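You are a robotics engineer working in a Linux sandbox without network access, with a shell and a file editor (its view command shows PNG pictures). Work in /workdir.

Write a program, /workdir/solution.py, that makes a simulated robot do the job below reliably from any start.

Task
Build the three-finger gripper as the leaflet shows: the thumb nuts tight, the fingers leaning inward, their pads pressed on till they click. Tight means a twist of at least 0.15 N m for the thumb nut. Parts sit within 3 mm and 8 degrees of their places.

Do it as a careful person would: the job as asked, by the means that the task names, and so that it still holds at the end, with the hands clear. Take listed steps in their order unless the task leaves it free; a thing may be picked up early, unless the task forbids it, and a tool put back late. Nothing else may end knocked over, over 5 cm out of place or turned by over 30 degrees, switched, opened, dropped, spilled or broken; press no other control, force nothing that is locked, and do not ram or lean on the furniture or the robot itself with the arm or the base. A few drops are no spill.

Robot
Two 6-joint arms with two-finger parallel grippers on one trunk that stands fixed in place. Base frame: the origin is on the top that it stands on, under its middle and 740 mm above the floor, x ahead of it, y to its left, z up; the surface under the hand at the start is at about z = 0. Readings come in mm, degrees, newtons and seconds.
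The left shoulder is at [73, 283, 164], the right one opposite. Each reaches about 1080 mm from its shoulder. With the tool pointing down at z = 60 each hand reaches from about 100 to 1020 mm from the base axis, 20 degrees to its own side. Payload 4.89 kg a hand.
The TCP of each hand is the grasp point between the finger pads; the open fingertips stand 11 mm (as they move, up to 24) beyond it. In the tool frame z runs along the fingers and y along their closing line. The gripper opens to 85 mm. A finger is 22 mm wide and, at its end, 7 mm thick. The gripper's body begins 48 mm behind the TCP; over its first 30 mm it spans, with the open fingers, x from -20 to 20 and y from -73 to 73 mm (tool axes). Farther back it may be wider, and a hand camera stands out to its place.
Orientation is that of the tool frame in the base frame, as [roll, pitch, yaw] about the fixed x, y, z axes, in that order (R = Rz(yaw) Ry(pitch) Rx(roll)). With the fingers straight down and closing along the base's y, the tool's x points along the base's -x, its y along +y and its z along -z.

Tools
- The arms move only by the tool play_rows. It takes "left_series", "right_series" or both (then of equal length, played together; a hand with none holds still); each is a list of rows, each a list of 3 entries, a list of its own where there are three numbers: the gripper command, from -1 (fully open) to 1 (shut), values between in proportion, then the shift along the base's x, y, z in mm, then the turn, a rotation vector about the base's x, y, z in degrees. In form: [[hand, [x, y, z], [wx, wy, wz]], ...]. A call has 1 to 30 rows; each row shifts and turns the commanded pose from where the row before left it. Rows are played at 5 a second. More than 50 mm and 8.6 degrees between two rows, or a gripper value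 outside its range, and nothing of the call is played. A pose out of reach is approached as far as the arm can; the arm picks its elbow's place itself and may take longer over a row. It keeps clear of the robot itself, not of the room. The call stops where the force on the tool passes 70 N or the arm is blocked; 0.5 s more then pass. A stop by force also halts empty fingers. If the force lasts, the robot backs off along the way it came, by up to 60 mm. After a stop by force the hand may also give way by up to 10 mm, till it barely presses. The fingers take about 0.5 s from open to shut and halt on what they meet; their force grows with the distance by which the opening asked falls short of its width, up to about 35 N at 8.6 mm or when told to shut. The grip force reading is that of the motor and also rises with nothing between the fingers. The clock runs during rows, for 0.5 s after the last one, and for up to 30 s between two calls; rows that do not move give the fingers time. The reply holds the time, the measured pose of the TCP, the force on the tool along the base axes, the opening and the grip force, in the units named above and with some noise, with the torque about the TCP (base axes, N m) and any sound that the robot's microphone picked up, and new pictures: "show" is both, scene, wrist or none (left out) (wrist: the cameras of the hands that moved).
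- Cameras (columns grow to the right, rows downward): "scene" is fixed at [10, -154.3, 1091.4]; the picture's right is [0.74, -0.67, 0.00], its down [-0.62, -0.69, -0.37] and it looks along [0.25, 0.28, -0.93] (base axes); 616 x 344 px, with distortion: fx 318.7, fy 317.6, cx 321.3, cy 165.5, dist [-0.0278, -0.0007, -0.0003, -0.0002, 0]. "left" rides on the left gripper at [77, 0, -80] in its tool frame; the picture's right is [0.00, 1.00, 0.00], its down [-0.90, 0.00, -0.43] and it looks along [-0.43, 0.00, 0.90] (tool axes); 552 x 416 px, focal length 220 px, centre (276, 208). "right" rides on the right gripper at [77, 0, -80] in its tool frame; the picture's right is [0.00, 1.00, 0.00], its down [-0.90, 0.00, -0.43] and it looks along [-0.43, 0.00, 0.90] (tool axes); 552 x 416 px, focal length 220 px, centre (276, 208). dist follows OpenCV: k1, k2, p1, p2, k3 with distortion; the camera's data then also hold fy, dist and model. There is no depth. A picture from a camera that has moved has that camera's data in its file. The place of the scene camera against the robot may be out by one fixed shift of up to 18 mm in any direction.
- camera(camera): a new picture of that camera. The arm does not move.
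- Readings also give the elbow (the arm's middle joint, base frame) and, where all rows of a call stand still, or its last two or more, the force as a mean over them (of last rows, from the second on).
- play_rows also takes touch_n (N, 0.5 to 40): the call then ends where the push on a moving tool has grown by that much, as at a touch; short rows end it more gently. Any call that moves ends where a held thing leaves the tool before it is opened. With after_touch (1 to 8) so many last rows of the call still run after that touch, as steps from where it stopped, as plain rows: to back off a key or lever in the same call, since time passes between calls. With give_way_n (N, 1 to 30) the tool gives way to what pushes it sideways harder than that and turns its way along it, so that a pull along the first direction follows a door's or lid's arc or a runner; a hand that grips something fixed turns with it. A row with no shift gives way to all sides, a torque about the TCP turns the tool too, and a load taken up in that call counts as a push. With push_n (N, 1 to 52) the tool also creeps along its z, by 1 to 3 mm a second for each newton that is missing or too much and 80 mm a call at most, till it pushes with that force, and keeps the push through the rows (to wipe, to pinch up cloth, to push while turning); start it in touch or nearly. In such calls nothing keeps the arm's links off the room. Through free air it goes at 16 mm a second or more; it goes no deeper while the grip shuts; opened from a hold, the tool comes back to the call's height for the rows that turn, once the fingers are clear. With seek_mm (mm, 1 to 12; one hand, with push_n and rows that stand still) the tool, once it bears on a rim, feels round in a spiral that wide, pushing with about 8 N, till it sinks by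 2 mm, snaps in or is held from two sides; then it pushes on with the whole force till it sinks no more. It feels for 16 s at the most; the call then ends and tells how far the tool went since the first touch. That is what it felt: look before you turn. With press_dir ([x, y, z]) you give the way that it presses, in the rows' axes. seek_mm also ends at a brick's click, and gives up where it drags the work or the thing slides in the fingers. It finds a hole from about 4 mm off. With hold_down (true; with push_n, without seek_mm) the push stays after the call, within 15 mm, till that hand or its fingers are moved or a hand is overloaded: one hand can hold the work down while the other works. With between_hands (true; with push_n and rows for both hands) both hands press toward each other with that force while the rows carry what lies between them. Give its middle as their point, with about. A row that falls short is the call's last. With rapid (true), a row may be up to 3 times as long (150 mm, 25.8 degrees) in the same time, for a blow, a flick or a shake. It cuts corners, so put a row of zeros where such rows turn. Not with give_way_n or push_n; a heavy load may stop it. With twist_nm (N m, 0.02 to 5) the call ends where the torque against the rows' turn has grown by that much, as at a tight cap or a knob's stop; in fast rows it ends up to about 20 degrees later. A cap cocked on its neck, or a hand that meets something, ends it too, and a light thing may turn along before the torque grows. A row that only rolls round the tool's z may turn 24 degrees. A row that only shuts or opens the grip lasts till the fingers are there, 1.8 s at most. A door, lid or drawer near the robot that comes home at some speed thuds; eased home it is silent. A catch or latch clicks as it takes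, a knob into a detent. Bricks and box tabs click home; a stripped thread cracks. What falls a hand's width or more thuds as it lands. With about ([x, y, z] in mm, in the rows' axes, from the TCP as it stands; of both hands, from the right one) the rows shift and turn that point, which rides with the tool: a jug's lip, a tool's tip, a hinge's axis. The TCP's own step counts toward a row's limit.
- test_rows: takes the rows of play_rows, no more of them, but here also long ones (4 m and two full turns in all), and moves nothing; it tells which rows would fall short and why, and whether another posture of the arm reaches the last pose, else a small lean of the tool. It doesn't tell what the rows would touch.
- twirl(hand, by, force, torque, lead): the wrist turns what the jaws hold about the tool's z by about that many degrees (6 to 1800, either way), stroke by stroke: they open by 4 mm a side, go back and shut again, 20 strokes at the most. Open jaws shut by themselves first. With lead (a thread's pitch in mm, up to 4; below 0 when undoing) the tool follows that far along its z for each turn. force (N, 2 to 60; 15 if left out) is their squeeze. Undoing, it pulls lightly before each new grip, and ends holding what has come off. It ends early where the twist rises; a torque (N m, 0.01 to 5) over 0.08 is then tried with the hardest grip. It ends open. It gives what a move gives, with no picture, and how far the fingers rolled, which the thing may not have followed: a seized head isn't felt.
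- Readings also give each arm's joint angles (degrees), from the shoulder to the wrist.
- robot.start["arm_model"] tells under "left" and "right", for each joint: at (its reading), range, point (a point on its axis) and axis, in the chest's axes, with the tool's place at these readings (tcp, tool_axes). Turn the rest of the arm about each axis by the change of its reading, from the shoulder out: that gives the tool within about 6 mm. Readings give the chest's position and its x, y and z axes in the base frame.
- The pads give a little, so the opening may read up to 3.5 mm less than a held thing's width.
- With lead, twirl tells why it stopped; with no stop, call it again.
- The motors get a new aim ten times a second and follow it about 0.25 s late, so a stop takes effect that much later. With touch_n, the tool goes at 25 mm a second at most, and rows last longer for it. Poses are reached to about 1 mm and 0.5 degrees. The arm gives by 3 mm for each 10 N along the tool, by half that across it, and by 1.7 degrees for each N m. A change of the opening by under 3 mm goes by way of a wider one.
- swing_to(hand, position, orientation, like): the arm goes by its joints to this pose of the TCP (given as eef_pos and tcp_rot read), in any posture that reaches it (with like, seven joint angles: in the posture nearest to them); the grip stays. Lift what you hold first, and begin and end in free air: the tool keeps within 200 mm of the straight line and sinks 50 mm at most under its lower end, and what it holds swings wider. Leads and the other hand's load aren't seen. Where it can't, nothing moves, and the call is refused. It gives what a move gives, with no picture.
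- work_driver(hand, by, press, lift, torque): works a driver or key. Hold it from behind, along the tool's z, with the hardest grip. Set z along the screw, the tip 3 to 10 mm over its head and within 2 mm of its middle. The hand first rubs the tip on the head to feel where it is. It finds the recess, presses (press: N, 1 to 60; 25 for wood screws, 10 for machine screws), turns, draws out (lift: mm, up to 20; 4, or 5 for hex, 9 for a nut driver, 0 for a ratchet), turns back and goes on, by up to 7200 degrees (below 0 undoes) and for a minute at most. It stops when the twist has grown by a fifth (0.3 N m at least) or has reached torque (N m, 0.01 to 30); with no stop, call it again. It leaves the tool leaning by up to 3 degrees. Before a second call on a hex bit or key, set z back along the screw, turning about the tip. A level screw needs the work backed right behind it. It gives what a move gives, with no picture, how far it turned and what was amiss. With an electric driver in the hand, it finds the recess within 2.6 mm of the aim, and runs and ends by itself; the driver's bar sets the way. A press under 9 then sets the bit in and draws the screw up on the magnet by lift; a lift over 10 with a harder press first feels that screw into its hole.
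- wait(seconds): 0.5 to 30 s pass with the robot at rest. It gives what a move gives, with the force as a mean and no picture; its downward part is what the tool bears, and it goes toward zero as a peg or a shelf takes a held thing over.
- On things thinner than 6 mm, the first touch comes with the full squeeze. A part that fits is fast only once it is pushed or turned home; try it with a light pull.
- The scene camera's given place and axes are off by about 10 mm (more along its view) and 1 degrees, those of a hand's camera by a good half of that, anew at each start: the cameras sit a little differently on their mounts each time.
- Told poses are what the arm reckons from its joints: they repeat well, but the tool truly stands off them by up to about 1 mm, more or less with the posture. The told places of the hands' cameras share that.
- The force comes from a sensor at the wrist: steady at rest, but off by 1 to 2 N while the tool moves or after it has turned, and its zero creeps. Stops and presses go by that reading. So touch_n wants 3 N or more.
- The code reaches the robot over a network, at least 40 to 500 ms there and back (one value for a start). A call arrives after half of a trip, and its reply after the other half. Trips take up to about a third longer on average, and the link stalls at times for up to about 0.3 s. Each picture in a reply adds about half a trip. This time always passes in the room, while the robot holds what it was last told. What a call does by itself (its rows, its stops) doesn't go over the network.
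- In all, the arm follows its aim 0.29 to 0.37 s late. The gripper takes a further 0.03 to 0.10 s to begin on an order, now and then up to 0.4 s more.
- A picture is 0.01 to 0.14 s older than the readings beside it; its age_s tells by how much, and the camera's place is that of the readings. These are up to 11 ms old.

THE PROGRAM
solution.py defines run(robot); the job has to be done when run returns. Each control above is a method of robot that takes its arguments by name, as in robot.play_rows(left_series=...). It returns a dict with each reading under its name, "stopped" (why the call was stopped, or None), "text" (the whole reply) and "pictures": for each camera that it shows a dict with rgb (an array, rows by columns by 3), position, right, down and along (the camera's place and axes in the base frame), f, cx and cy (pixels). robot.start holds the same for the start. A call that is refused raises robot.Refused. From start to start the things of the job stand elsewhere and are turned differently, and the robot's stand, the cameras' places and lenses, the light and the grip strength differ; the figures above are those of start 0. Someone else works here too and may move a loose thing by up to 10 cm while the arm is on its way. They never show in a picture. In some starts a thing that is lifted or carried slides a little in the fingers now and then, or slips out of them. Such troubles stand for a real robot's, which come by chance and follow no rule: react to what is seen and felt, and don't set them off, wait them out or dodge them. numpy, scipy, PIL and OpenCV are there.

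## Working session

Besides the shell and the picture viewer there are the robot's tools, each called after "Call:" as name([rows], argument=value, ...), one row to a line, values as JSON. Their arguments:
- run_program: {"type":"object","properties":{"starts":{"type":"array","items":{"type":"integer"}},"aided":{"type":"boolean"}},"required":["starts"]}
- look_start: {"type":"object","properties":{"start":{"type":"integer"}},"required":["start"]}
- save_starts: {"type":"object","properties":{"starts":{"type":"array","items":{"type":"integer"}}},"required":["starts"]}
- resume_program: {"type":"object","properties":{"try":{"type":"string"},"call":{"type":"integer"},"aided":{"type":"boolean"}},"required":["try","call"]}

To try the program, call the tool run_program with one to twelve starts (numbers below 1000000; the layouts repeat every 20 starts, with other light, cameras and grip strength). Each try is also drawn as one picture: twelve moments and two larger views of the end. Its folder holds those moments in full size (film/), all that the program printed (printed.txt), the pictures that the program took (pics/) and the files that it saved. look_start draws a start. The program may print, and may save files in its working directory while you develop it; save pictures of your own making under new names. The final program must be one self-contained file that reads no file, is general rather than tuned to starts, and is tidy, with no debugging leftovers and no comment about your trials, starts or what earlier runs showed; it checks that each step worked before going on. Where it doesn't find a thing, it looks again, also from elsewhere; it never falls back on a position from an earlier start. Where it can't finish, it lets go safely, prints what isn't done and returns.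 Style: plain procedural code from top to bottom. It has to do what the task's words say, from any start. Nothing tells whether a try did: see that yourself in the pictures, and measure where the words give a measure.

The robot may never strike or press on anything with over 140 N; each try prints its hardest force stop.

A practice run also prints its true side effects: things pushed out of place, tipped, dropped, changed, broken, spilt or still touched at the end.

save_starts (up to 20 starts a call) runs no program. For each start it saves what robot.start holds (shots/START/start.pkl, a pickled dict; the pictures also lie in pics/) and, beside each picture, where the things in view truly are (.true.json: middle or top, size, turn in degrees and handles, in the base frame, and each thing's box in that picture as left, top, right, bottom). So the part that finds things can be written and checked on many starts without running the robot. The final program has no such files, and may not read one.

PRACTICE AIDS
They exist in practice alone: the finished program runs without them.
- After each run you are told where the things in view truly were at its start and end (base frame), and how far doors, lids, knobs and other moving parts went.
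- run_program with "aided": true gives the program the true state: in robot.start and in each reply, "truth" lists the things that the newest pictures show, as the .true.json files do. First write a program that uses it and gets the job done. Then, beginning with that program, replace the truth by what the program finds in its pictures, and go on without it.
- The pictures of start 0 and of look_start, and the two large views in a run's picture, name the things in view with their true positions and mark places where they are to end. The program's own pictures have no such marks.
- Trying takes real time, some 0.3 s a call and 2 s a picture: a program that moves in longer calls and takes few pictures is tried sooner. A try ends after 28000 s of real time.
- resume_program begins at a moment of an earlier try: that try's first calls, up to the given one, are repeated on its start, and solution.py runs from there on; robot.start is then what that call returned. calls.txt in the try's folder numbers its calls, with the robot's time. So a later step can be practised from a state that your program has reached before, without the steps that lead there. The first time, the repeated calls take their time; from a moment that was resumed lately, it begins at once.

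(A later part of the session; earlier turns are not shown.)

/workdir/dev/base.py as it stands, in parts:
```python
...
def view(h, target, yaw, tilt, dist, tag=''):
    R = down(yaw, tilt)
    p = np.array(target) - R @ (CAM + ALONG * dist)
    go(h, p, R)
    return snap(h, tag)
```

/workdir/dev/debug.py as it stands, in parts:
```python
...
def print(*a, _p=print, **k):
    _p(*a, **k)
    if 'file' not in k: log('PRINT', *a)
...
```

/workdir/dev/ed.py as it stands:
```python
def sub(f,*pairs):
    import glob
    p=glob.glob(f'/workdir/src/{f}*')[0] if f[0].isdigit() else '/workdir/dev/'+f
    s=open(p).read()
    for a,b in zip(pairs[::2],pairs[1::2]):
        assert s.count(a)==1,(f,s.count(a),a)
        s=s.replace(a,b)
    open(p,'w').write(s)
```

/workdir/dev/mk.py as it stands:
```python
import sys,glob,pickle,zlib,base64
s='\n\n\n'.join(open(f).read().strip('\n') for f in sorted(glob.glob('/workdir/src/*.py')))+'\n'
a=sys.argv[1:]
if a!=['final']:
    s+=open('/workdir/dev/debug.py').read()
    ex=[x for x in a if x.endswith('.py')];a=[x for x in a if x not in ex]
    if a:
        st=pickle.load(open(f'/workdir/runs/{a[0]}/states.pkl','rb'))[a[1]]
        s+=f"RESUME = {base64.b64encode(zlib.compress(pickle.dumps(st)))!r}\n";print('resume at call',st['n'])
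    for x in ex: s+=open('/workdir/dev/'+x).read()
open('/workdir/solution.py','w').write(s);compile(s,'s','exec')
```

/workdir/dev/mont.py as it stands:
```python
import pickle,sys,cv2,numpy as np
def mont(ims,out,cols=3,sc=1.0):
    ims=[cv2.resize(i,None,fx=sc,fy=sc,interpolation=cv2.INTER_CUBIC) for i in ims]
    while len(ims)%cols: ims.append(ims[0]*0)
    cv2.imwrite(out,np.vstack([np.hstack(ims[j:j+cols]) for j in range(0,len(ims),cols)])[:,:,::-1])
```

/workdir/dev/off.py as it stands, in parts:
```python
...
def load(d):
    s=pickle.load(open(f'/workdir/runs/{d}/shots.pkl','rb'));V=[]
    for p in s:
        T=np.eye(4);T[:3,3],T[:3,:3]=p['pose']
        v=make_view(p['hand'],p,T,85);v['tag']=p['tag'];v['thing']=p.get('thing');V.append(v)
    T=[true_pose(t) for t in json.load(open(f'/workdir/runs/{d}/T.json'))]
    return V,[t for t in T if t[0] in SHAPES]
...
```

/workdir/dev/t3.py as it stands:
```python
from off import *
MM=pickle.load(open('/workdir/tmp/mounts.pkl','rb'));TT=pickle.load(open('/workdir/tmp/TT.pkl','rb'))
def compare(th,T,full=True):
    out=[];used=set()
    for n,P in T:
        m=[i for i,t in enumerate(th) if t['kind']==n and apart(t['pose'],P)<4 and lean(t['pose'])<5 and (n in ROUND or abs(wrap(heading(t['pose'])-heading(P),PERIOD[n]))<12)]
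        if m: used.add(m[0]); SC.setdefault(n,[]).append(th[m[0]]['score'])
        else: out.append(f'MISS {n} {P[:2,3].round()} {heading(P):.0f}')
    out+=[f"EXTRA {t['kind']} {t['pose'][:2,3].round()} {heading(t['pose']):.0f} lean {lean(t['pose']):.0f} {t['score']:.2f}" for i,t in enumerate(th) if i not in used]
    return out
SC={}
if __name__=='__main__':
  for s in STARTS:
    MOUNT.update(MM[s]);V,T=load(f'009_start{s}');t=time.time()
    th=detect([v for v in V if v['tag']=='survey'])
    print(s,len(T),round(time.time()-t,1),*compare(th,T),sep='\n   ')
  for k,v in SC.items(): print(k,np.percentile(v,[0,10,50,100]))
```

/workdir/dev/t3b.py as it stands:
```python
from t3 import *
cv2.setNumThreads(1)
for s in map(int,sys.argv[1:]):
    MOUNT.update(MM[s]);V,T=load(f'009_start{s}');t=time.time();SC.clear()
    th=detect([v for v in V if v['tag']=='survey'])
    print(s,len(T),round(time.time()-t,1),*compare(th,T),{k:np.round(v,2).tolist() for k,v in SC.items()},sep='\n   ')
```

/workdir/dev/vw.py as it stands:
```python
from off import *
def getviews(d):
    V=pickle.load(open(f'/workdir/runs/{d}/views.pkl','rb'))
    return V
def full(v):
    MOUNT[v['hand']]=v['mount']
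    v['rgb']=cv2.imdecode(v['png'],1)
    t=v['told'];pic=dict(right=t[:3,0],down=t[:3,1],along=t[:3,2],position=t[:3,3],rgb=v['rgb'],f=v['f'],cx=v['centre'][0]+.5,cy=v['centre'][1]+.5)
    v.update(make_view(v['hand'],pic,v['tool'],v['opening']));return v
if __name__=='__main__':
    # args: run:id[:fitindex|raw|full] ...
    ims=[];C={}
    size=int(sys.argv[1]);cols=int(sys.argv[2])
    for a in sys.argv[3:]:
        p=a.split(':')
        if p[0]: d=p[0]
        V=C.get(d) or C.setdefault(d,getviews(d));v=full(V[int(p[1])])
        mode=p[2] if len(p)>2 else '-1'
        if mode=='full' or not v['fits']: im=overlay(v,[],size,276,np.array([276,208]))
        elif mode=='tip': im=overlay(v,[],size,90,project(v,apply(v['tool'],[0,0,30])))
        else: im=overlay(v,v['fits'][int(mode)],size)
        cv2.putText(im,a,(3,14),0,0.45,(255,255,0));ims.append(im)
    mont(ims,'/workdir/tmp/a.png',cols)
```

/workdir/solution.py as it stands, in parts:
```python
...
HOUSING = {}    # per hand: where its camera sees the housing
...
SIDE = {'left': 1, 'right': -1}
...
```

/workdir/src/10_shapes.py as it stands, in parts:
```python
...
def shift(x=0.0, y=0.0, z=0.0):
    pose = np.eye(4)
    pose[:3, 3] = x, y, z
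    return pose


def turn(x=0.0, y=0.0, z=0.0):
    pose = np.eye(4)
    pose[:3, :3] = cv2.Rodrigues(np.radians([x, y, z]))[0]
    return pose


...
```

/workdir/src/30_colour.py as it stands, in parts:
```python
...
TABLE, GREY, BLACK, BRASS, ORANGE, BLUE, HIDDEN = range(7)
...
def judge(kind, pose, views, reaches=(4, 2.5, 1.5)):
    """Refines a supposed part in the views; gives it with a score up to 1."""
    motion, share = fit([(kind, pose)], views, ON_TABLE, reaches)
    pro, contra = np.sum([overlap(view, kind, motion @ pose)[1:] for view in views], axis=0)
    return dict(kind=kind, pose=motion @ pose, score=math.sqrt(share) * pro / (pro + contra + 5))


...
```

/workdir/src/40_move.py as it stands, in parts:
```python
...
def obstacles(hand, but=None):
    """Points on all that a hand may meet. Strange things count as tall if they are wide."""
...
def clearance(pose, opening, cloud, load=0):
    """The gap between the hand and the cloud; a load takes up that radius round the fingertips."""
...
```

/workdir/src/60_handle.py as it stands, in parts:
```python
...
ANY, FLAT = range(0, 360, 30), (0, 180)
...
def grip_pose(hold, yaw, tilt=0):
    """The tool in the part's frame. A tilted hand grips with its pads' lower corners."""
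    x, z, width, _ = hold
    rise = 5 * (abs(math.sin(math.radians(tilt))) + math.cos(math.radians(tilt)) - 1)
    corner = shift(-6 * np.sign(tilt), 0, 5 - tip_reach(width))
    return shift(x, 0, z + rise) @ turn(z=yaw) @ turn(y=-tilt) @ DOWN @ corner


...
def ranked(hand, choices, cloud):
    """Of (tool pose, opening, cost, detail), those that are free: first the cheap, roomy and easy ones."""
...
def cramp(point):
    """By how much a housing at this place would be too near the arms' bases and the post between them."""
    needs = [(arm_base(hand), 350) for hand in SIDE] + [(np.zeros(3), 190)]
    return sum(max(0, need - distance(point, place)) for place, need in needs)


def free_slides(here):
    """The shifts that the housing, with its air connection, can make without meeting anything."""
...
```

```bash
cd /workdir/dev; python3 - <<'E'
from ed import sub
sub('30',"""    if paint == BLACK:      # blackened steel is glossy
        colours[colours == GREY] = BLACK
""","",
"TABLE, GREY, BLACK, BRASS, ORANGE, BLUE, HIDDEN = range(7)","TABLE, GREY, DULL, BLACK, BRASS, ORANGE, BLUE, HIDDEN = range(8)",
"""    colours[light + 0.6""","""    colours[(colours == GREY) & (light < -0.15)] = DULL
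    colours[light + 0.6""",
"""def overlap(""",'''def colours_for(view, paint):
    """Dull grey is bare metal in the shade, or else the gloss on blackened steel."""
    return np.where(view['colours'] == DULL, np.uint8(BLACK if paint == BLACK else GREY), view['colours'])


def overlap(''',
"cv2.remap(view['colours'], ((grid","cv2.remap(colours_for(view, paint), ((grid",
"mask = (view['colours'] == paint)","mask = (colours_for(view, paint) == paint)",
" and (kind, blob['paint']) != ('jaw', GREY)","",
"round(7 * per_mm / cell)","round((16 if paint == BLACK else 7) * per_mm / cell)")
E
(python3 t3b.py 0 3 5 7 > /tmp/o1 2>&1 & python3 t3b.py 9 11 12 18 > /tmp/o2 2>&1; wait); cat /tmp/o1 /tmp/o2 | grep -v 'EXTRA pad' | sed -E "s/.*('cone': [^]]*]).*('jaw': [^]]*]).*/\1 \2/" | tr '\n' ' ' | sed 's/  */ /g'
cat > t6.py <<'E'
from vw import *
for d,ids,P in (('017_start0',[55,58,85],shift(153,285)@turn(z=-28)),('017_start0',[52],shift(133.5,137.5)@turn(z=85)),('017_start4',[79,82],shift(260,428.5)@turn(z=-144)),('017_start1',[197],shift(218.7,347.4)@turn(z=-167))):
    V=getviews(d)
    print([round(judge('jaw',P,[full(V[i])],(8,6,4,2.5,1.5))['score'],2) for i in ids])
E
python3 t6.py
```

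```text
0 16 16.7 EXTRA finger [249. 48.] 14 lean 0 0.45 'cone': [0.63] 'jaw': [0.62, 0.59, 0.57] 3 16 22.5 EXTRA piston [414. -32.] 0 lean 0 0.40 'cone': [0.68] 'jaw': [0.62, 0.62, 0.71] 5 15 20.5 EXTRA housing [554. 190.] 88 lean 0 0.43 EXTRA jaw [208. 356.] -45 lean 0 0.70 EXTRA finger [243. 4.] -67 lean 0 0.48 'cone': [0.77] 'jaw': [0.67, 0.75] 7 16 17.5 EXTRA finger [283. -17.] 121 lean 0 0.42 'cone': [0.76] 'jaw': [0.66, 0.78, 0.72] 9 16 14.0 EXTRA finger [301. -47.] -49 lean 0 0.49 EXTRA finger [ 621. -572.] -110 lean 0 0.40 'cone': [0.82] 'jaw': [0.77, 0.85, 0.81] 11 17 14.2 EXTRA piston [ 684. -535.] -178 lean 109 0.45 {'housing': [0.78], 'liner': [0.72], 'piston': [0.8], 'plate': [0.81], 'jaw': [0.76, 0.78, 0.79], 'finger': [0.79, 0.64, 0.8], 'nut': [0.87, 0.9, 0.78], 'pad': [0.73, 0.75, 0.69], 'cone': [0.77]} 12 16 22.0 'cone': [0.6] 'jaw': [0.69, 0.64, 0.58] 18 17 13.3 'cone': [0.79] 'jaw': [0.67, 0.8, 0.58] [np.float64(0.64), np.float64(0.65), np.float64(0.67)]
[np.float64(0.73)]
[np.float64(0.81), np.float64(0.79)]
[np.float64(0.62)]
```

```bash
cd /workdir; python3 dev/mk.py; cat > dev/t7.py <<'E'
from off import *
for d in sys.argv[1:]:
    st=pickle.load(open(f'/workdir/runs/{d}/states.pkl','rb'))['1liner']
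    for k in ('LOOSE','BUILT','SEEN','BARE'): globals()[k][:]=st[k]
    for k in ('HOUSING','NOW','AIM','GAP','MOUNT'): globals()[k].update(st[k])
    here=HOUSING['left'][:3,3]
    slide=min(free_slides(here), key=lambda way: cramp(here + way) + 0.2 * np.linalg.norm(way), default=0)
    print(d,here,slide,cramp(here),cramp(here+slide))
    for hand in SIDE:
        cloud, bore = obstacles(hand), (0, 37, 0, ANY)
        choices = [(HOUSING[hand] @ grip_pose(bore, yaw) @ turn(y=tilt) @ shift(-0.2 * tilt), 0, abs(tilt), (yaw,tilt)) for yaw in ANY for tilt in (0, -15, 15)]
        print(hand,[(d,round(clearance(p,0,cloud),1)) for p,d in ranked(hand,choices,cloud)])
E
cd dev; python3 t7.py 017_start{2,18,16} | sed 's/np.float64//g' | cut -c1-500
```

```text
017_start2 [ 140.52 -202.29    0.  ] [ 60.   103.92   0.  ] 117.82000249497736 0
left []
right [((30, 0), (5.1)), ((0, 0), (5.0)), ((330, 0), (5.2)), ((60, 0), (4.6)), ((90, 0), (5.0)), ((300, 0), (4.6)), ((120, 0), (4.6)), ((270, 0), (5.0)), ((150, 0), (5.2)), ((180, 0), (5.0)), ((240, 0), (4.6)), ((0, 15), (5.1)), ((330, 15), (5.6)), ((30, 15), (4.2)), ((120, 15), (4.9)), ((330, -15), (4.4)), ((90, 15), (3.8)), ((60, 15), (3.0)), ((300, -15), (4.9)), ((150, -15), (5.6)), ((150, 15), (4.4)), ((270, -15), (3.8)), ((240, -15), (3.0))]
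017_start18 [  80.01 -148.13   -0.  ] [103.92  60.     0.  ] 99.02826189792509 0
left [((210, 0), (5.1)), ((180, 0), (5.0)), ((150, 0), (5.2)), ((240, 0), (4.6)), ((180, -15), (5.1)), ((150, -15), (5.6)), ((210, -15), (4.2)), ((240, -15), (3.0)), ((60, 15), (0.2))]
right [((330, 0), (5.2)), ((300, 0), (4.6)), ((0, 0), (5.0)), ((270, 0), (5.0)), ((30, 0), (5.1)), ((240, 0), (4.6)), ((210, 0), (5.1)), ((60, 0), (4.6)), ((90, 0), (5.0)), ((180, 0), (5.0)), ((120, 0), (4.6)), ((330, 15), (5.6)), ((0, 15), (5.1)), ((300, -15), (4.9)), ((300, 15), (4.1)), ((240, 15), (5.1)), ((30, -15), (5.1)), ((270, 15), (4.0)), ((30, 15), (4.2)), ((210, 15), (5.1)), ((60, -15), (5.1)), ((270, -15), (3.8)), ((180, -15), (5.1)), ((120, 15), (4.9)), ((210, -15), (4.2)), ((90, 15
017_start16 [191.09  50.99   0.  ] [9.85 1.74 0.  ] 0 0
left [((270, 0), (5.0)), ((300, 0), (4.6)), ((330, 0), (5.2)), ((240, 0), (4.6)), ((210, 0), (5.1)), ((0, 0), (5.0)), ((180, 0), (5.0)), ((30, 0), (5.1)), ((150, 0), (5.2)), ((60, 0), (4.6)), ((120, 0), (4.6)), ((240, 15), (5.1)), ((330, 15), (5.6)), ((300, -15), (4.9)), ((270, 15), (4.0)), ((270, -15), (3.8)), ((210, 15), (5.1)), ((300, 15), (4.1)), ((0, 15), (5.1)), ((330, -15), (4.4)), ((180, -15), (5.1)), ((210, -15), (4.2)), ((150, -15), (5.6)), ((240, -15), (3.0)), ((30, -15), (5.1)), ((15
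right [((30, 0), (5.1)), ((0, 0), (5.0)), ((330, 0), (5.2)), ((60, 0), (4.6)), ((90, 0), (5.0)), ((300, 0), (4.6)), ((120, 0), (4.6)), ((270, 0), (5.0)), ((150, 0), (5.2)), ((180, 0), (5.0)), ((240, 0), (4.6)), ((30, -15), (5.1)), ((0, 15), (5.1)), ((330, 15), (5.6)), ((30, 15), (4.2)), ((60, -15), (5.1)), ((0, -15), (3.6)), ((330, -15), (4.4)), ((120, 15), (4.9)), ((300, -15), (4.9)), ((90, 15), (3.8)), ((150, -15), (5.6)), ((300, 15), (4.1)), ((60, 15), (3.0)), ((90, -15), (4.0)), ((240, 15), 
```

Call:
run_program(starts=[2,13,18,0,1,4,5,6,8,9,10,11], aided=true)

```text
start 2: the program ran to its end; ended at 1462 s after 812 calls; force stops 0; side effects: none; picture: runs/019_start2/film.png
truly, at the start (base frame, mm): gripper housing middle [155.0, -193.0, 35.0], turned 39.0 degrees; cylinder liner middle [207.0, 120.0, 14.0], turned 47.0 degrees; piston middle [552.0, 294.0, 26.0], turned -117.0 degrees; wedge cone middle [300.0, 110.0, 12.0], turned -84.0 degrees; cover plate middle [421.0, -219.0, 10.0], turned -89.0 degrees; sliding jaw middle [268.0, -13.0, 16.0], turned -121.0 degrees; gripper finger middle [194.0, 280.0, 26.0], turned 3.0 degrees; sliding jaw middle [437.0, 130.0, 16.0], turned 108.0 degrees; gripper finger middle [441.0, 17.0, 26.0], turned 6.0 degrees; sliding jaw middle [365.0, 141.0, 16.0], turned 60.0 degrees; gripper finger middle [599.0, 118.0, 26.0], turned 161.0 degrees; thumb nut middle [412.0, -335.0, 9.0], turned -135.0 degrees; finger pad middle [339.0, -224.0, 10.0], turned 15.0 degrees; thumb nut middle [232.0, -419.0, 9.0], turned -119.0 degrees; finger pad middle [463.0, -345.0, 10.0], turned 151.0 degrees; thumb nut middle [317.0, -351.0, 9.0], turned 31.0 degrees
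truly, at the end (base frame, mm): gripper housing middle [215.0, -94.0, 35.0], turned 24.0 degrees; piston middle [200.0, -100.0, 38.0], turned 84.0 degrees; wedge cone middle [200.0, -99.0, 52.0], turned -111.0 degrees; cover plate middle [210.0, -101.0, 62.0], turned -96.0 degrees; gripper finger middle [163.0, -95.0, 85.0], turned -97.0 degrees; gripper finger middle [215.0, -132.0, 85.0], turned 24.0 degrees; gripper finger middle [221.0, -71.0, 85.0], turned 145.0 degrees; thumb nut middle [181.0, -59.0, 66.0], turned -71.0 degrees; finger pad middle [172.0, -97.0, 111.0], turned 70.0 degrees; thumb nut middle [174.0, -135.0, 66.0], turned -176.0 degrees; finger pad middle [215.0, -79.0, 111.0], turned -154.0 degrees; thumb nut middle [243.0, -104.0, 66.0], turned 3.0 degrees; finger pad middle [211.0, -123.0, 111.0], turned 64.0 degrees; parts bin middle [668.0, 420.0, 63.0], turned -90.0 degrees; leaflet middle [633.0, -223.0, 133.0], turned -99.0 degrees; magnifying glass middle [688.0, -620.0, 9.0], turned -70.0 degrees
Trying again: the finger slid in the fingers.

start 13: the program ran to its end; ended at 402 s after 308 calls; force stops 0; side effects: none; picture: runs/019_start13/film.png
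truly, at the start (base frame, mm): cylinder liner middle [248.0, 299.0, 14.0], turned 151.0 degrees; piston middle [471.0, 88.0, 26.0], turned -149.0 degrees; wedge cone middle [179.0, 12.0, 12.0], turned -170.0 degrees; cover plate middle [409.0, -260.0, 10.0], turned -11.0 degrees; sliding jaw middle [384.0, 174.0, 16.0], turned 107.0 degrees; gripper finger middle [318.0, 363.0, 26.0], turned -10.0 degrees; sliding jaw middle [306.0, -2.0, 16.0], turned 111.0 degrees; gripper finger middle [190.0, 89.0, 26.0], turned 135.0 degrees; sliding jaw middle [360.0, 96.0, 16.0], turned -176.0 degrees; gripper finger middle [401.0, 445.0, 26.0], turned 28.0 degrees; thumb nut middle [474.0, -407.0, 9.0], turned 25.0 degrees; finger pad middle [397.0, 13.0, 10.0], turned 180.0 degrees; thumb nut middle [410.0, 96.0, 9.0], turned -127.0 degrees; finger pad middle [460.0, -124.0, 10.0], turned -123.0 degrees; thumb nut middle [110.0, -169.0, 9.0], turned 81.0 degrees; finger pad middle [317.0, -311.0, 10.0], turned -107.0 degrees
truly, at the end (base frame, mm): gripper housing middle [380.0, -418.0, 35.0], turned 177.0 degrees; cylinder liner middle [248.0, 299.0, 14.0], turned 151.0 degrees; piston middle [471.0, 88.0, 26.0], turned -149.0 degrees; wedge cone middle [179.0, 12.0, 12.0], turned -170.0 degrees; cover plate middle [409.0, -260.0, 10.0], turned -11.0 degrees; sliding jaw middle [384.0, 174.0, 16.0], turned 107.0 degrees; gripper finger middle [318.0, 363.0, 26.0], turned -10.0 degrees; sliding jaw middle [306.0, -2.0, 16.0], turned 111.0 degrees; gripper finger middle [190.0, 89.0, 26.0], turned 135.0 degrees; sliding jaw middle [360.0, 96.0, 16.0], turned -176.0 degrees; gripper finger middle [401.0, 445.0, 26.0], turned 28.0 degrees; thumb nut middle [474.0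, -407.0, 9.0], turned 25.0 degrees; finger pad middle [397.0, 13.0, 10.0], turned 180.0 degrees; thumb nut middle [410.0, 96.0, 9.0], turned -127.0 degrees; finger pad middle [460.0, -124.0, 10.0], turned -123.0 degrees; thumb nut middle [110.0, -169.0, 9.0], turned 81.0 degrees
Not done: the housing was not found. Still to be fitted: liner, piston, cone, jaw, jaw, jaw, plate, nut, nut, nut, finger, finger, finger, pad, pad, pad

start 18: the program ran to its end; ended at 2697 s after 1281 calls; force stops 0; side effects: none; picture: runs/019_start18/film.png
truly, at the start (base frame, mm): cylinder liner middle [252.0, 1.0, 14.0], turned 171.0 degrees; piston middle [426.0, -14.0, 26.0], turned -27.0 degrees; wedge cone middle [211.0, 150.0, 12.0], turned 87.0 degrees; cover plate middle [439.0, -387.0, 10.0], turned 69.0 degrees; sliding jaw middle [346.0, 82.0, 16.0], turned 135.0 degrees; gripper finger middle [447.0, 146.0, 26.0], turned 26.0 degrees; sliding jaw middle [362.0, 268.0, 16.0], turned 83.0 degrees; gripper finger middle [423.0, 255.0, 26.0], turned 30.0 degrees; sliding jaw middle [501.0, 124.0, 16.0], turned 109.0 degrees; gripper finger middle [244.0, 203.0, 26.0], turned -58.0 degrees; thumb nut middle [480.0, -272.0, 9.0], turned 17.0 degrees; finger pad middle [337.0, -165.0, 10.0], turned -17.0 degrees; thumb nut middle [288.0, -123.0, 9.0], turned 156.0 degrees; finger pad middle [377.0, -91.0, 10.0], turned -172.0 degrees; magnifying glass middle [638.0, -570.0, 9.0], turned -70.0 degrees; leaflet middle [637.0, -69.0, 133.0], turned -91.0 degrees
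truly, at the end (base frame, mm): gripper housing middle [197.0, -90.0, 35.0], turned 3.0 degrees; cover plate middle [171.0, -95.0, 62.0], turned 123.0 degrees; gripper finger middle [427.0, 17.0, 8.0], turned -106.0 degrees; sliding jaw middle [149.0, -73.0, 56.0], turned -117.0 degrees; sliding jaw middle [210.0, -71.0, 56.0], turned 123.0 degrees; gripper finger middle [145.0, -71.0, 85.0], turned -117.0 degrees; thumb nut middle [143.0, -113.0, 66.0], turned 57.0 degrees; finger pad middle [337.0, -165.0, 10.0], turned -17.0 degrees; finger pad middle [377.0, -91.0, 10.0], turned -172.0 degrees; parts bin middle [618.0, 470.0, 63.0], turned -90.0 degrees; magnifying glass middle [638.0, -570.0, 9.0], turned -70.0 degrees
Trying again: the liner slid in the fingers.
Trying again: the right hand did not get to its aim (stopped in row 5 (right hand): the held thing left the tool; the commanded pose is now the measured one).
Trying again: the right hand did not get to its aim (stopped in row 5 (right hand): the held thing left the tool; the commanded pose is now the measured one).
Trying again: the left hand did not get to its aim (stopped in row 1 (left hand): the held thing left the tool; the commanded pose is now the measured one).
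Trying again: the finger is not where it was.
Trying again: the finger is not where it was.
Trying again: the finger is not where it was.
Trying again: the finger is not where it was.
Trying again: the finger is not where it was.
Trying again: the finger is not where it was.
Trying again: the finger is not where it was.
Trying again: the finger is not where it was.
Trying again: the finger is not where it was.
Trying again: the finger is not where it was.
Trying again: the finger is not where it was.
Trying again: the finger is not where it was.
Not done: no finger could be fitted. Still to be fitted: finger, pad, pad, pad

start 0: the program ran to its end; ended at 2514 s after 1585 calls; force stops 0; side effects: none; picture: runs/019_start0/film.png
truly, at the start (base frame, mm): gripper housing middle [265.0, -2.0, 35.0], turned 138.0 degrees; cylinder liner middle [303.0, 157.0, 14.0], turned -131.0 degrees; piston middle [282.0, 289.0, 26.0], turned -153.0 degrees; wedge cone middle [200.0, 358.0, 12.0], turned 100.0 degrees; cover plate middle [301.0, -177.0, 10.0], turned 80.0 degrees; sliding jaw middle [133.0, 138.0, 16.0], turned 176.0 degrees; gripper finger middle [344.0, 255.0, 26.0], turned -86.0 degrees; sliding jaw middle [152.0, 286.0, 16.0], turned 62.0 degrees; gripper finger middle [101.0, 0.0, 26.0], turned 41.0 degrees; sliding jaw middle [374.0, 150.0, 16.0], turned 98.0 degrees; gripper finger middle [78.0, 256.0, 26.0], turned -122.0 degrees; thumb nut middle [418.0, -86.0, 9.0], turned 128.0 degrees; finger pad middle [167.0, -139.0, 10.0], turned -147.0 degrees; thumb nut middle [338.0, -370.0, 9.0], turned -53.0 degrees; finger pad middle [388.0, -278.0, 10.0], turned 141.0 degrees; thumb nut middle [392.0, -219.0, 9.0], turned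 -122.0 degrees
truly, at the end (base frame, mm): gripper housing middle [266.0, -2.0, 35.0], turned 131.0 degrees; cover plate middle [274.0, -5.0, 62.0], turned 12.0 degrees; sliding jaw middle [242.0, -4.0, 56.0], turned -109.0 degrees; gripper finger middle [238.0, -3.0, 85.0], turned -108.0 degrees; gripper finger middle [282.0, -52.0, 85.0], turned 12.0 degrees; sliding jaw middle [301.0, 7.0, 56.0], turned 131.0 degrees; gripper finger middle [186.0, 258.0, 8.0], turned 129.0 degrees; thumb nut middle [267.0, 28.0, 66.0], turned 144.0 degrees; finger pad middle [167.0, -139.0, 10.0], turned -147.0 degrees; thumb nut middle [317.0, -30.0, 66.0], turned -98.0 degrees; finger pad middle [388.0, -278.0, 10.0], turned 141.0 degrees; thumb nut middle [242.0, -45.0, 66.0], turned -136.0 degrees; finger pad middle [271.0, -409.0, 10.0], turned -166.0 degrees; parts bin middle [568.0, 470.0, 63.0], turned -90.0 degrees; magnifying glass middle [588.0, -570.0, 9.0], turned -70.0 degrees
Trying again: the right hand did not get to its aim (stopped in row 10 (right hand): the held thing left the tool; the commanded pose is now the measured one).
Trying again: the left hand did not get to its aim (stopped in row 11 (left hand): the held thing left the tool; the commanded pose is now the measured one).
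Trying again: the finger is not where it was.
Trying again: the finger is not where it was.
Trying again: the finger is not where it was.
Trying again: the finger is not where it was.
Trying again: the finger is not where it was.
Trying again: the finger is not where it was.
Trying again: the finger is not where it was.
Trying again: the finger is not where it was.
Trying again: the finger is not where it was.
Trying again: the right hand did not get to its aim (out of reach).
Trying again: the finger is not where it was.
Trying again: the finger is not where it was.
Not done: no finger could be fitted. Still to be fitted: finger, pad, pad, pad

start 1: the program ran to its end; ended at 1481 s after 744 calls; force stops 0; side effects: none; picture: runs/019_start1/film.png
truly, at the start (base frame, mm): gripper housing middle [327.0, 25.0, 35.0], turned -158.0 degrees; cylinder liner middle [387.0, 290.0, 14.0], turned -129.0 degrees; piston middle [454.0, 83.0, 26.0], turned 89.0 degrees; wedge cone middle [462.0, -44.0, 12.0], turned 51.0 degrees; cover plate middle [474.0, -171.0, 10.0], turned -62.0 degrees; sliding jaw middle [204.0, 119.0, 16.0], turned 116.0 degrees; gripper finger middle [460.0, 417.0, 26.0], turned -164.0 degrees; sliding jaw middle [219.0, 348.0, 16.0], turned -77.0 degrees; gripper finger middle [264.0, 375.0, 26.0], turned 173.0 degrees; sliding jaw middle [482.0, 16.0, 16.0], turned 43.0 degrees; gripper finger middle [476.0, 352.0, 26.0], turned 166.0 degrees; thumb nut middle [368.0, -355.0, 9.0], turned -179.0 degrees; finger pad middle [228.0, -294.0, 10.0], turned 97.0 degrees; thumb nut middle [251.0, -393.0, 9.0], turned -41.0 degrees; finger pad middle [473.0, -347.0, 10.0], turned -42.0 degrees; thumb nut middle [432.0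, -269.0, 9.0], turned -141.0 degrees
truly, at the end (base frame, mm): gripper housing middle [329.0, 28.0, 35.0], turned -159.0 degrees; wedge cone middle [345.0, 33.0, 52.0], turned 71.0 degrees; cover plate middle [353.0, 41.0, 62.0], turned -39.0 degrees; sliding jaw middle [324.0, 6.0, 56.0], turned -39.0 degrees; gripper finger middle [332.0, 68.0, 85.0], turned -159.0 degrees; gripper finger middle [383.0, 27.0, 85.0], turned 81.0 degrees; sliding jaw middle [379.0, 27.0, 56.0], turned 81.0 degrees; gripper finger middle [322.0, 3.0, 85.0], turned -39.0 degrees; thumb nut middle [302.0, 39.0, 66.0], turned 173.0 degrees; finger pad middle [327.0, 9.0, 111.0], turned 178.0 degrees; thumb nut middle [361.0, -9.0, 66.0], turned 11.0 degrees; finger pad middle [335.0, 58.0, 111.0], turned 9.0 degrees; thumb nut middle [373.0, 66.0, 66.0], turned -116.0 degrees; finger pad middle [373.0, 28.0, 111.0], turned -85.0 degrees; parts bin middle [668.0, 520.0, 63.0], turned -90.0 degrees; magnifying glass middle [688.0, -520.0, 9.0], turned -70.0 degrees
Trying again: the nut is not where it was.
Trying again: the left hand did not get to its aim (out of reach).

start 4: the program ran to its end; ended at 2434 s after 1239 calls; force stops 0; side effects: none; picture: runs/019_start4/film.png
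truly, at the start (base frame, mm): gripper housing middle [341.0, -107.0, 35.0], turned -97.0 degrees; cylinder liner middle [209.0, 52.0, 14.0], turned -142.0 degrees; piston middle [442.0, 308.0, 26.0], turned -97.0 degrees; wedge cone middle [405.0, 135.0, 12.0], turned -10.0 degrees; cover plate middle [188.0, -75.0, 10.0], turned -82.0 degrees; sliding jaw middle [503.0, 327.0, 16.0], turned -27.0 degrees; gripper finger middle [189.0, 240.0, 26.0], turned 2.0 degrees; sliding jaw middle [260.0, 429.0, 16.0], turned -54.0 degrees; gripper finger middle [497.0, 57.0, 26.0], turned -39.0 degrees; sliding jaw middle [557.0, 200.0, 16.0], turned 24.0 degrees; gripper finger middle [125.0, 52.0, 26.0], turned -92.0 degrees; thumb nut middle [481.0, 105.0, 9.0], turned -175.0 degrees; finger pad middle [149.0, -286.0, 10.0], turned -105.0 degrees; thumb nut middle [222.0, -307.0, 9.0], turned 99.0 degrees; finger pad middle [484.0, -139.0, 10.0], turned 74.0 degrees; thumb nut middle [513.0, -233.0, 9.0], turned 162.0 degrees
truly, at the end (base frame, mm): gripper housing middle [340.0, -105.0, 35.0], turned -101.0 degrees; piston middle [345.0, -90.0, 38.0], turned 156.0 degrees; wedge cone middle [345.0, -91.0, 52.0], turned -85.0 degrees; cover plate middle [356.0, -92.0, 62.0], turned -101.0 degrees; sliding jaw middle [368.0, -64.0, 56.0], turned 138.0 degrees; gripper finger middle [370.0, -61.0, 85.0], turned 138.0 degrees; sliding jaw middle [356.0, -123.0, 56.0], turned 19.0 degrees; gripper finger middle [308.0, -83.0, 85.0], turned -101.0 degrees; sliding jaw middle [311.0, -83.0, 56.0], turned -101.0 degrees; gripper finger middle [358.0, -127.0, 85.0], turned 19.0 degrees; thumb nut middle [388.0, -98.0, 66.0], turned 176.0 degrees; finger pad middle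 [305.0, -104.0, 61.0], turned 89.0 degrees; thumb nut middle [331.0, -48.0, 66.0], turned 120.0 degrees; finger pad middle [355.0, -118.0, 111.0], turned 63.0 degrees; thumb nut middle [316.0, -123.0, 66.0], turned 93.0 degrees; finger pad middle [317.0, -84.0, 111.0], turned -80.0 degrees
Trying again: the left hand did not get to its aim (stopped in row 8 (left hand): the held thing left the tool; the commanded pose is now the measured one).
Trying again: the right hand did not get to its aim (out of reach).
Trying again: the left hand did not get to its aim (stopped in row 1 (left hand): the held thing left the tool; the commanded pose is now the measured one).
Trying again: the left hand did not get to its aim (stopped in row 1 (left hand): the held thing left the tool; the commanded pose is now the measured one).
Trying again: the nut slid in the fingers.
Trying again: the nut slid in the fingers.
Trying again: the left hand did not get to its aim (out of reach).
Trying again: the left hand did not get to its aim (out of reach).
Trying again: the left hand did not get to its aim (out of reach).
Trying again: the left hand did not get to its aim (out of reach).
Trying again: the left hand did not get to its aim (out of reach).
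Trying again: the left hand did not get to its aim (out of reach).
Trying again: the pad slid in the fingers.
Trying again: the left hand did not get to its aim (stopped in row 15 (left hand): the held thing left the tool; the commanded pose is now the measured one).
Trying again: the right hand did not get to its aim (out of reach).
Trying again: the left hand did not get to its aim (out of reach).
Trying again: the left hand did not get to its aim (out of reach).
Trying again: the left hand did not get to its aim (out of reach).
Trying again: the left hand did not get to its aim (out of reach).
Trying again: the left hand did not get to its aim (out of reach).
Trying again: the left hand did not get to its aim (out of reach).
Trying again: the left hand did not get to its aim (out of reach).
Trying again: the left hand did not get to its aim (out of reach).
Trying again: the left hand did not get to its aim (out of reach).
Trying again: the left hand did not get to its aim (out of reach).
Trying again: the pad slipped out of the fingers.
Not done: no pad could be fitted. Still to be fitted: pad

start 5: the program ran to its end; ended at 2468 s after 1250 calls; force stops 0; side effects: none; picture: runs/019_start5/film.png
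truly, at the start (base frame, mm): gripper housing middle [286.0, 44.0, 35.0], turned -91.0 degrees; cylinder liner middle [367.0, -92.0, 14.0], turned 151.0 degrees; piston middle [386.0, -1.0, 26.0], turned 136.0 degrees; wedge cone middle [362.0, 365.0, 12.0], turned 60.0 degrees; cover plate middle [398.0, -340.0, 10.0], turned 133.0 degrees; sliding jaw middle [136.0, 14.0, 16.0], turned 46.0 degrees; gripper finger middle [189.0, 231.0, 26.0], turned -126.0 degrees; sliding jaw middle [203.0, 155.0, 16.0], turned -8.0 degrees; gripper finger middle [265.0, 459.0, 26.0], turned -7.0 degrees; sliding jaw middle [208.0, 354.0, 16.0], turned 46.0 degrees; gripper finger middle [279.0, 166.0, 26.0], turned 147.0 degrees; thumb nut middle [169.0, -135.0, 9.0], turned -42.0 degrees; thumb nut middle [232.0, -77.0, 9.0], turned -154.0 degrees; finger pad middle [455.0, -111.0, 10.0], turned 120.0 degrees; thumb nut middle [300.0, -146.0, 9.0], turned 138.0 degrees; finger pad middle [445.0, -4.0, 10.0], turned 120.0 degrees
truly, at the end (base frame, mm): gripper housing middle [280.0, 44.0, 35.0], turned -94.0 degrees; cover plate middle [278.0, 51.0, 62.0], turned 147.0 degrees; gripper finger middle [300.0, 28.0, 85.0], turned 25.0 degrees; gripper finger middle [304.0, 91.0, 85.0], turned 146.0 degrees; gripper finger middle [245.0, 63.0, 85.0], turned -96.0 degrees; thumb nut middle [264.0, 100.0, 66.0], turned -13.0 degrees; thumb nut middle [327.0, 57.0, 66.0], turned 148.0 degrees; thumb nut middle [259.0, 24.0, 66.0], turned 107.0 degrees; parts bin middle [618.0, 570.0, 63.0], turned -90.0 degrees; magnifying glass middle [638.0, -470.0, 9.0], turned -70.0 degrees
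Trying again: the jaw slid in the fingers.
Trying again: the right hand did not get to its aim (stopped in row 1 (right hand): the held thing left the tool; the commanded pose is now the measured one).
Trying again: the plate slid in the fingers.
Trying again: the plate slid in the fingers.
Trying again: the plate slid in the fingers.
Trying again: the plate would not go in.
Trying again: the plate slid in the fingers.
Trying again: the plate slid in the fingers.
Trying again: the plate would not go in.
Trying again: the plate slid in the fingers.
Trying again: the finger slid in the fingers.
Trying again: the finger slid in the fingers.
Trying again: the right hand did not get to its aim (stopped in row 24 (right hand): the held thing left the tool; the commanded pose is now the measured one).
Trying again: the pad slid in the fingers.

start 6: the program ran to its end; ended at 1473 s after 652 calls; force stops 0; side effects: none; picture: runs/019_start6/film.png
truly, at the start (base frame, mm): gripper housing middle [483.0, -59.0, 35.0], turned 86.0 degrees; piston middle [530.0, 133.0, 26.0], turned -159.0 degrees; cover plate middle [459.0, -331.0, 10.0], turned -74.0 degrees; sliding jaw middle [434.0, 48.0, 16.0], turned -65.0 degrees; gripper finger middle [370.0, 0.0, 26.0], turned 40.0 degrees; sliding jaw middle [438.0, 152.0, 16.0], turned -1.0 degrees; gripper finger middle [568.0, 222.0, 26.0], turned 102.0 degrees; gripper finger middle [448.0, 223.0, 26.0], turned -63.0 degrees; thumb nut middle [415.0, -524.0, 9.0], turned -29.0 degrees; finger pad middle [284.0, -124.0, 10.0], turned -74.0 degrees; thumb nut middle [230.0, -228.0, 9.0], turned 152.0 degrees; finger pad middle [356.0, -290.0, 10.0], turned 142.0 degrees; thumb nut middle [373.0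, -76.0, 9.0], turned 149.0 degrees; finger pad middle [336.0, -437.0, 10.0], turned -51.0 degrees; leaflet middle [684.0, -108.0, 133.0], turned -92.0 degrees; parts bin middle [668.0, 420.0, 63.0], turned -90.0 degrees
truly, at the end (base frame, mm): gripper housing middle [485.0, -59.0, 35.0], turned 72.0 degrees; piston middle [478.0, -73.0, 38.0], turned -178.0 degrees; wedge cone middle [478.0, -73.0, 52.0], turned 57.0 degrees; cover plate middle [486.0, -66.0, 62.0], turned -48.0 degrees; sliding jaw middle [511.0, -85.0, 56.0], turned 72.0 degrees; gripper finger middle [451.0, -99.0, 85.0], turned -48.0 degrees; sliding jaw middle [453.0, -97.0, 56.0], turned -48.0 degrees; gripper finger middle [514.0, -86.0, 85.0], turned 71.0 degrees; sliding jaw middle [471.0, -40.0, 56.0], turned -168.0 degrees; gripper finger middle [470.0, -37.0, 85.0], turned -168.0 degrees; thumb nut middle [511.0, -45.0, 66.0], turned -16.0 degrees; finger pad middle [458.0, -93.0, 111.0], turned -63.0 degrees; thumb nut middle [487.0, -117.0, 66.0], turned 163.0 degrees; finger pad middle [506.0, -83.0, 111.0], turned 123.0 degrees; thumb nut middle [436.0, -60.0, 66.0], turned 102.0 degrees; finger pad middle [472.0, -47.0, 111.0], turned -11.0 degrees

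start 8: the program ran to its end; ended at 1477 s after 759 calls; force stops 0; side effects: none; picture: runs/019_start8/film.png
truly, at the start (base frame, mm): gripper housing middle [397.0, -52.0, 35.0], turned -154.0 degrees; cylinder liner middle [192.0, 167.0, 14.0], turned -151.0 degrees; piston middle [206.0, 34.0, 26.0], turned 11.0 degrees; wedge cone middle [186.0, -106.0, 12.0], turned 175.0 degrees; cover plate middle [495.0, -431.0, 10.0], turned 162.0 degrees; gripper finger middle [318.0, 237.0, 26.0], turned 99.0 degrees; sliding jaw middle [337.0, 125.0, 16.0], turned -113.0 degrees; gripper finger middle [403.0, 169.0, 26.0], turned 4.0 degrees; sliding jaw middle [517.0, 360.0, 16.0], turned -40.0 degrees; gripper finger middle [263.0, 170.0, 26.0], turned -81.0 degrees; thumb nut middle [282.0, -219.0, 9.0], turned 84.0 degrees; finger pad middle [528.0, -57.0, 10.0], turned -160.0 degrees; thumb nut middle [373.0, -191.0, 9.0], turned 149.0 degrees; finger pad middle [557.0, -200.0, 10.0], turned 172.0 degrees; finger pad middle [608.0, -212.0, 10.0], turned -2.0 degrees; parts bin middle [668.0, 520.0, 63.0], turned -90.0 degrees
truly, at the end (base frame, mm): gripper housing middle [397.0, -52.0, 35.0], turned -169.0 degrees; wedge cone middle [413.0, -51.0, 52.0], turned 155.0 degrees; cover plate middle [415.0, -62.0, 61.0], turned -170.0 degrees; sliding jaw middle [406.0, -17.0, 56.0], turned -169.0 degrees; gripper finger middle [450.0, -64.0, 85.0], turned 71.0 degrees; sliding jaw middle [387.0, -73.0, 56.0], turned -49.0 degrees; gripper finger middle [384.0, -75.0, 85.0], turned -49.0 degrees; sliding jaw middle [446.0, -63.0, 56.0], turned 70.0 degrees; gripper finger middle [405.0, -13.0, 85.0], turned -169.0 degrees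; thumb nut middle [447.0, -22.0, 66.0], turned 34.0 degrees; finger pad middle [528.0, -57.0, 10.0], turned -160.0 degrees; thumb nut middle [421.0, -94.0, 66.0], turned 159.0 degrees; finger pad middle [407.0, -22.0, 111.0], turned 122.0 degrees; thumb nut middle [372.0, -36.0, 66.0], turned -11.0 degrees; finger pad middle [391.0, -69.0, 111.0], turned -61.0 degrees; parts bin middle [668.0, 520.0, 63.0], turned -90.0 degrees
Not done: no pad could be fitted. Still to be fitted: pad

start 9: the program ran to its end; ended at 1725 s after 853 calls; force stops 0; side effects: none; picture: runs/019_start9/film.png
truly, at the start (base frame, mm): gripper housing middle [357.0, -27.0, 35.0], turned -118.0 degrees; cylinder liner middle [31.0, 254.0, 14.0], turned 54.0 degrees; piston middle [254.0, 328.0, 26.0], turned -76.0 degrees; wedge cone middle [185.0, 105.0, 12.0], turned -48.0 degrees; cover plate middle [146.0, -15.0, 10.0], turned 3.0 degrees; sliding jaw middle [402.0, 142.0, 16.0], turned -121.0 degrees; gripper finger middle [372.0, 371.0, 26.0], turned 113.0 degrees; sliding jaw middle [90.0, 106.0, 16.0], turned 120.0 degrees; gripper finger middle [333.0, 132.0, 26.0], turned 11.0 degrees; sliding jaw middle [230.0, 157.0, 16.0], turned -91.0 degrees; gripper finger middle [520.0, 120.0, 26.0], turned 100.0 degrees; thumb nut middle [245.0, -35.0, 9.0], turned -79.0 degrees; finger pad middle [227.0, -222.0, 10.0], turned -117.0 degrees; thumb nut middle [403.0, -149.0, 9.0], turned 161.0 degrees; finger pad middle [431.0, -218.0, 10.0], turned -162.0 degrees; thumb nut middle [568.0, -261.0, 9.0], turned 175.0 degrees
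truly, at the end (base frame, mm): gripper housing middle [352.0, -28.0, 35.0], turned -120.0 degrees; piston middle [362.0, -14.0, 38.0], turned 134.0 degrees; wedge cone middle [362.0, -15.0, 52.0], turned -107.0 degrees; cover plate middle [372.0, -21.0, 62.0], turned -120.0 degrees; gripper finger middle [362.0, -52.0, 85.0], turned 0.0 degrees; sliding jaw middle [333.0, 3.0, 56.0], turned -120.0 degrees; gripper finger middle [330.0, 4.0, 85.0], turned -120.0 degrees; sliding jaw middle [362.0, -49.0, 56.0], turned 0.0 degrees; gripper finger middle [394.0, 4.0, 85.0], turned 120.0 degrees; thumb nut middle [362.0, 29.0, 66.0], turned -47.0 degrees; finger pad middle [362.0, -42.0, 111.0], turned -118.0 degrees; thumb nut middle [324.0, -37.0, 66.0], turned 103.0 degrees; finger pad middle [339.0, -1.0, 111.0], turned -103.0 degrees; thumb nut middle [400.0, -37.0, 66.0], turned 175.0 degrees; finger pad middle [387.0, -1.0, 111.0], turned 8.0 degrees; parts bin middle [618.0, 520.0, 63.0], turned -90.0 degrees
Trying again: the left hand did not get to its aim (out of reach).
Trying again: the jaw is not where it was.
Trying again: the plate would not go in.
Trying again: the finger is not where it was.
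Trying again: the finger is not where it was.

start 10: the program ran to its end; ended at 2216 s after 1125 calls; force stops 0; side effects: none; picture: runs/019_start10/film.png
truly, at the start (base frame, mm): gripper housing middle [240.0, 43.0, 35.0], turned -59.0 degrees; cylinder liner middle [413.0, 304.0, 14.0], turned 100.0 degrees; piston middle [458.0, 431.0, 26.0], turned 123.0 degrees; wedge cone middle [375.0, 27.0, 12.0], turned 51.0 degrees; cover plate middle [298.0, -404.0, 10.0], turned -129.0 degrees; sliding jaw middle [377.0, 87.0, 16.0], turned 145.0 degrees; gripper finger middle [529.0, 375.0, 26.0], turned 40.0 degrees; sliding jaw middle [353.0, 302.0, 16.0], turned 37.0 degrees; gripper finger middle [439.0, 221.0, 26.0], turned -78.0 degrees; sliding jaw middle [500.0, 24.0, 16.0], turned -4.0 degrees; gripper finger middle [387.0, 140.0, 26.0], turned 171.0 degrees; thumb nut middle [488.0, 127.0, 9.0], turned 105.0 degrees; finger pad middle [248.0, -95.0, 10.0], turned -4.0 degrees; thumb nut middle [216.0, -247.0, 9.0], turned -104.0 degrees; finger pad middle [391.0, -57.0, 10.0], turned 8.0 degrees; thumb nut middle [587.0, -273.0, 9.0], turned -108.0 degrees
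truly, at the end (base frame, mm): gripper housing middle [250.0, 41.0, 35.0], turned -67.0 degrees; piston middle [245.0, 57.0, 38.0], turned 68.0 degrees; wedge cone middle [245.0, 56.0, 52.0], turned 68.0 degrees; cover plate middle [255.0, 60.0, 62.0], turned -67.0 degrees; sliding jaw middle [273.0, 35.0, 56.0], turned 53.0 degrees; gripper finger middle [277.0, 33.0, 85.0], turned 53.0 degrees; sliding jaw middle [249.0, 91.0, 56.0], turned 173.0 degrees; gripper finger middle [209.0, 42.0, 85.0], turned -67.0 degrees; gripper finger middle [250.0, 95.0, 85.0], turned 173.0 degrees; thumb nut middle [286.0, 74.0, 66.0], turned 113.0 degrees; finger pad middle [249.0, 86.0, 111.0], turned 19.0 degrees; thumb nut middle [240.0, 13.0, 66.0], turned -130.0 degrees; finger pad middle [217.0, 45.0, 111.0], turned 1.0 degrees; thumb nut middle [210.0, 83.0, 66.0], turned 136.0 degrees; finger pad middle [270.0, 38.0, 111.0], turned -30.0 degrees; parts bin middle [668.0, 520.0, 63.0], turned -90.0 degrees
Trying again: the piston slid in the fingers.
Trying again: the plate would not go in.
Trying again: the plate would not go in.
Trying again: the plate would not go in.
Trying again: the plate would not go in.
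Trying again: the plate slid in the fingers.

start 11: the program ran to its end; ended at 671 s after 301 calls; force stops 0; side effects: gr piston is still touched; gr liner is still touched; picture: runs/019_start11/film.png
truly, at the start (base frame, mm): gripper housing middle [257.0, 26.0, 35.0], turned 111.0 degrees; cylinder liner middle [242.0, 367.0, 14.0], turned 131.0 degrees; piston middle [435.0, 195.0, 26.0], turned 49.0 degrees; cover plate middle [473.0, -41.0, 10.0], turned -150.0 degrees; sliding jaw middle [328.0, 209.0, 16.0], turned -157.0 degrees; gripper finger middle [355.0, 269.0, 26.0], turned 16.0 degrees; sliding jaw middle [293.0, 485.0, 16.0], turned -128.0 degrees; gripper finger middle [320.0, 351.0, 26.0], turned 123.0 degrees; sliding jaw middle [512.0, 309.0, 16.0], turned -144.0 degrees; gripper finger middle [177.0, 217.0, 26.0], turned 14.0 degrees; thumb nut middle [514.0, 172.0, 9.0], turned 84.0 degrees; finger pad middle [423.0, -130.0, 10.0], turned 154.0 degrees; thumb nut middle [267.0, -240.0, 9.0], turned -157.0 degrees; finger pad middle [329.0, -221.0, 10.0], turned 88.0 degrees; thumb nut middle [366.0, -56.0, 9.0], turned -91.0 degrees; finger pad middle [370.0, -13.0, 10.0], turned 156.0 degrees
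truly, at the end (base frame, mm): gripper housing middle [256.0, 24.0, 35.0], turned 110.0 degrees; cylinder liner middle [556.0, 479.0, 354.0], turned 135.0 degrees; piston middle [555.0, 479.0, 344.0], turned 45.0 degrees; wedge cone middle [111.0, 298.0, 12.0], turned 151.0 degrees; cover plate middle [473.0, -41.0, 10.0], turned -150.0 degrees; sliding jaw middle [328.0, 209.0, 16.0], turned -157.0 degrees; gripper finger middle [355.0, 269.0, 26.0], turned 16.0 degrees; sliding jaw middle [293.0, 485.0, 16.0], turned -128.0 degrees; gripper finger middle [320.0, 351.0, 26.0], turned 123.0 degrees; sliding jaw middle [512.0, 309.0, 16.0], turned -144.0 degrees; gripper finger middle [177.0, 217.0, 26.0], turned 14.0 degrees; thumb nut middle [514.0, 172.0, 9.0], turned 84.0 degrees; finger pad middle [423.0, -130.0, 10.0], turned 154.0 degrees; thumb nut middle [267.0, -240.0, 9.0], turned -157.0 degrees; finger pad middle [329.0, -221.0, 10.0], turned 88.0 degrees; thumb nut middle [366.0, -56.0, 9.0], turned -91.0 degrees
Trying again: the piston is not in its seat.
Not done: no piston could be fitted. Still to be fitted: piston, cone, jaw, jaw, jaw, plate, nut, nut, nut, finger, finger, finger, pad, pad, pad
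```

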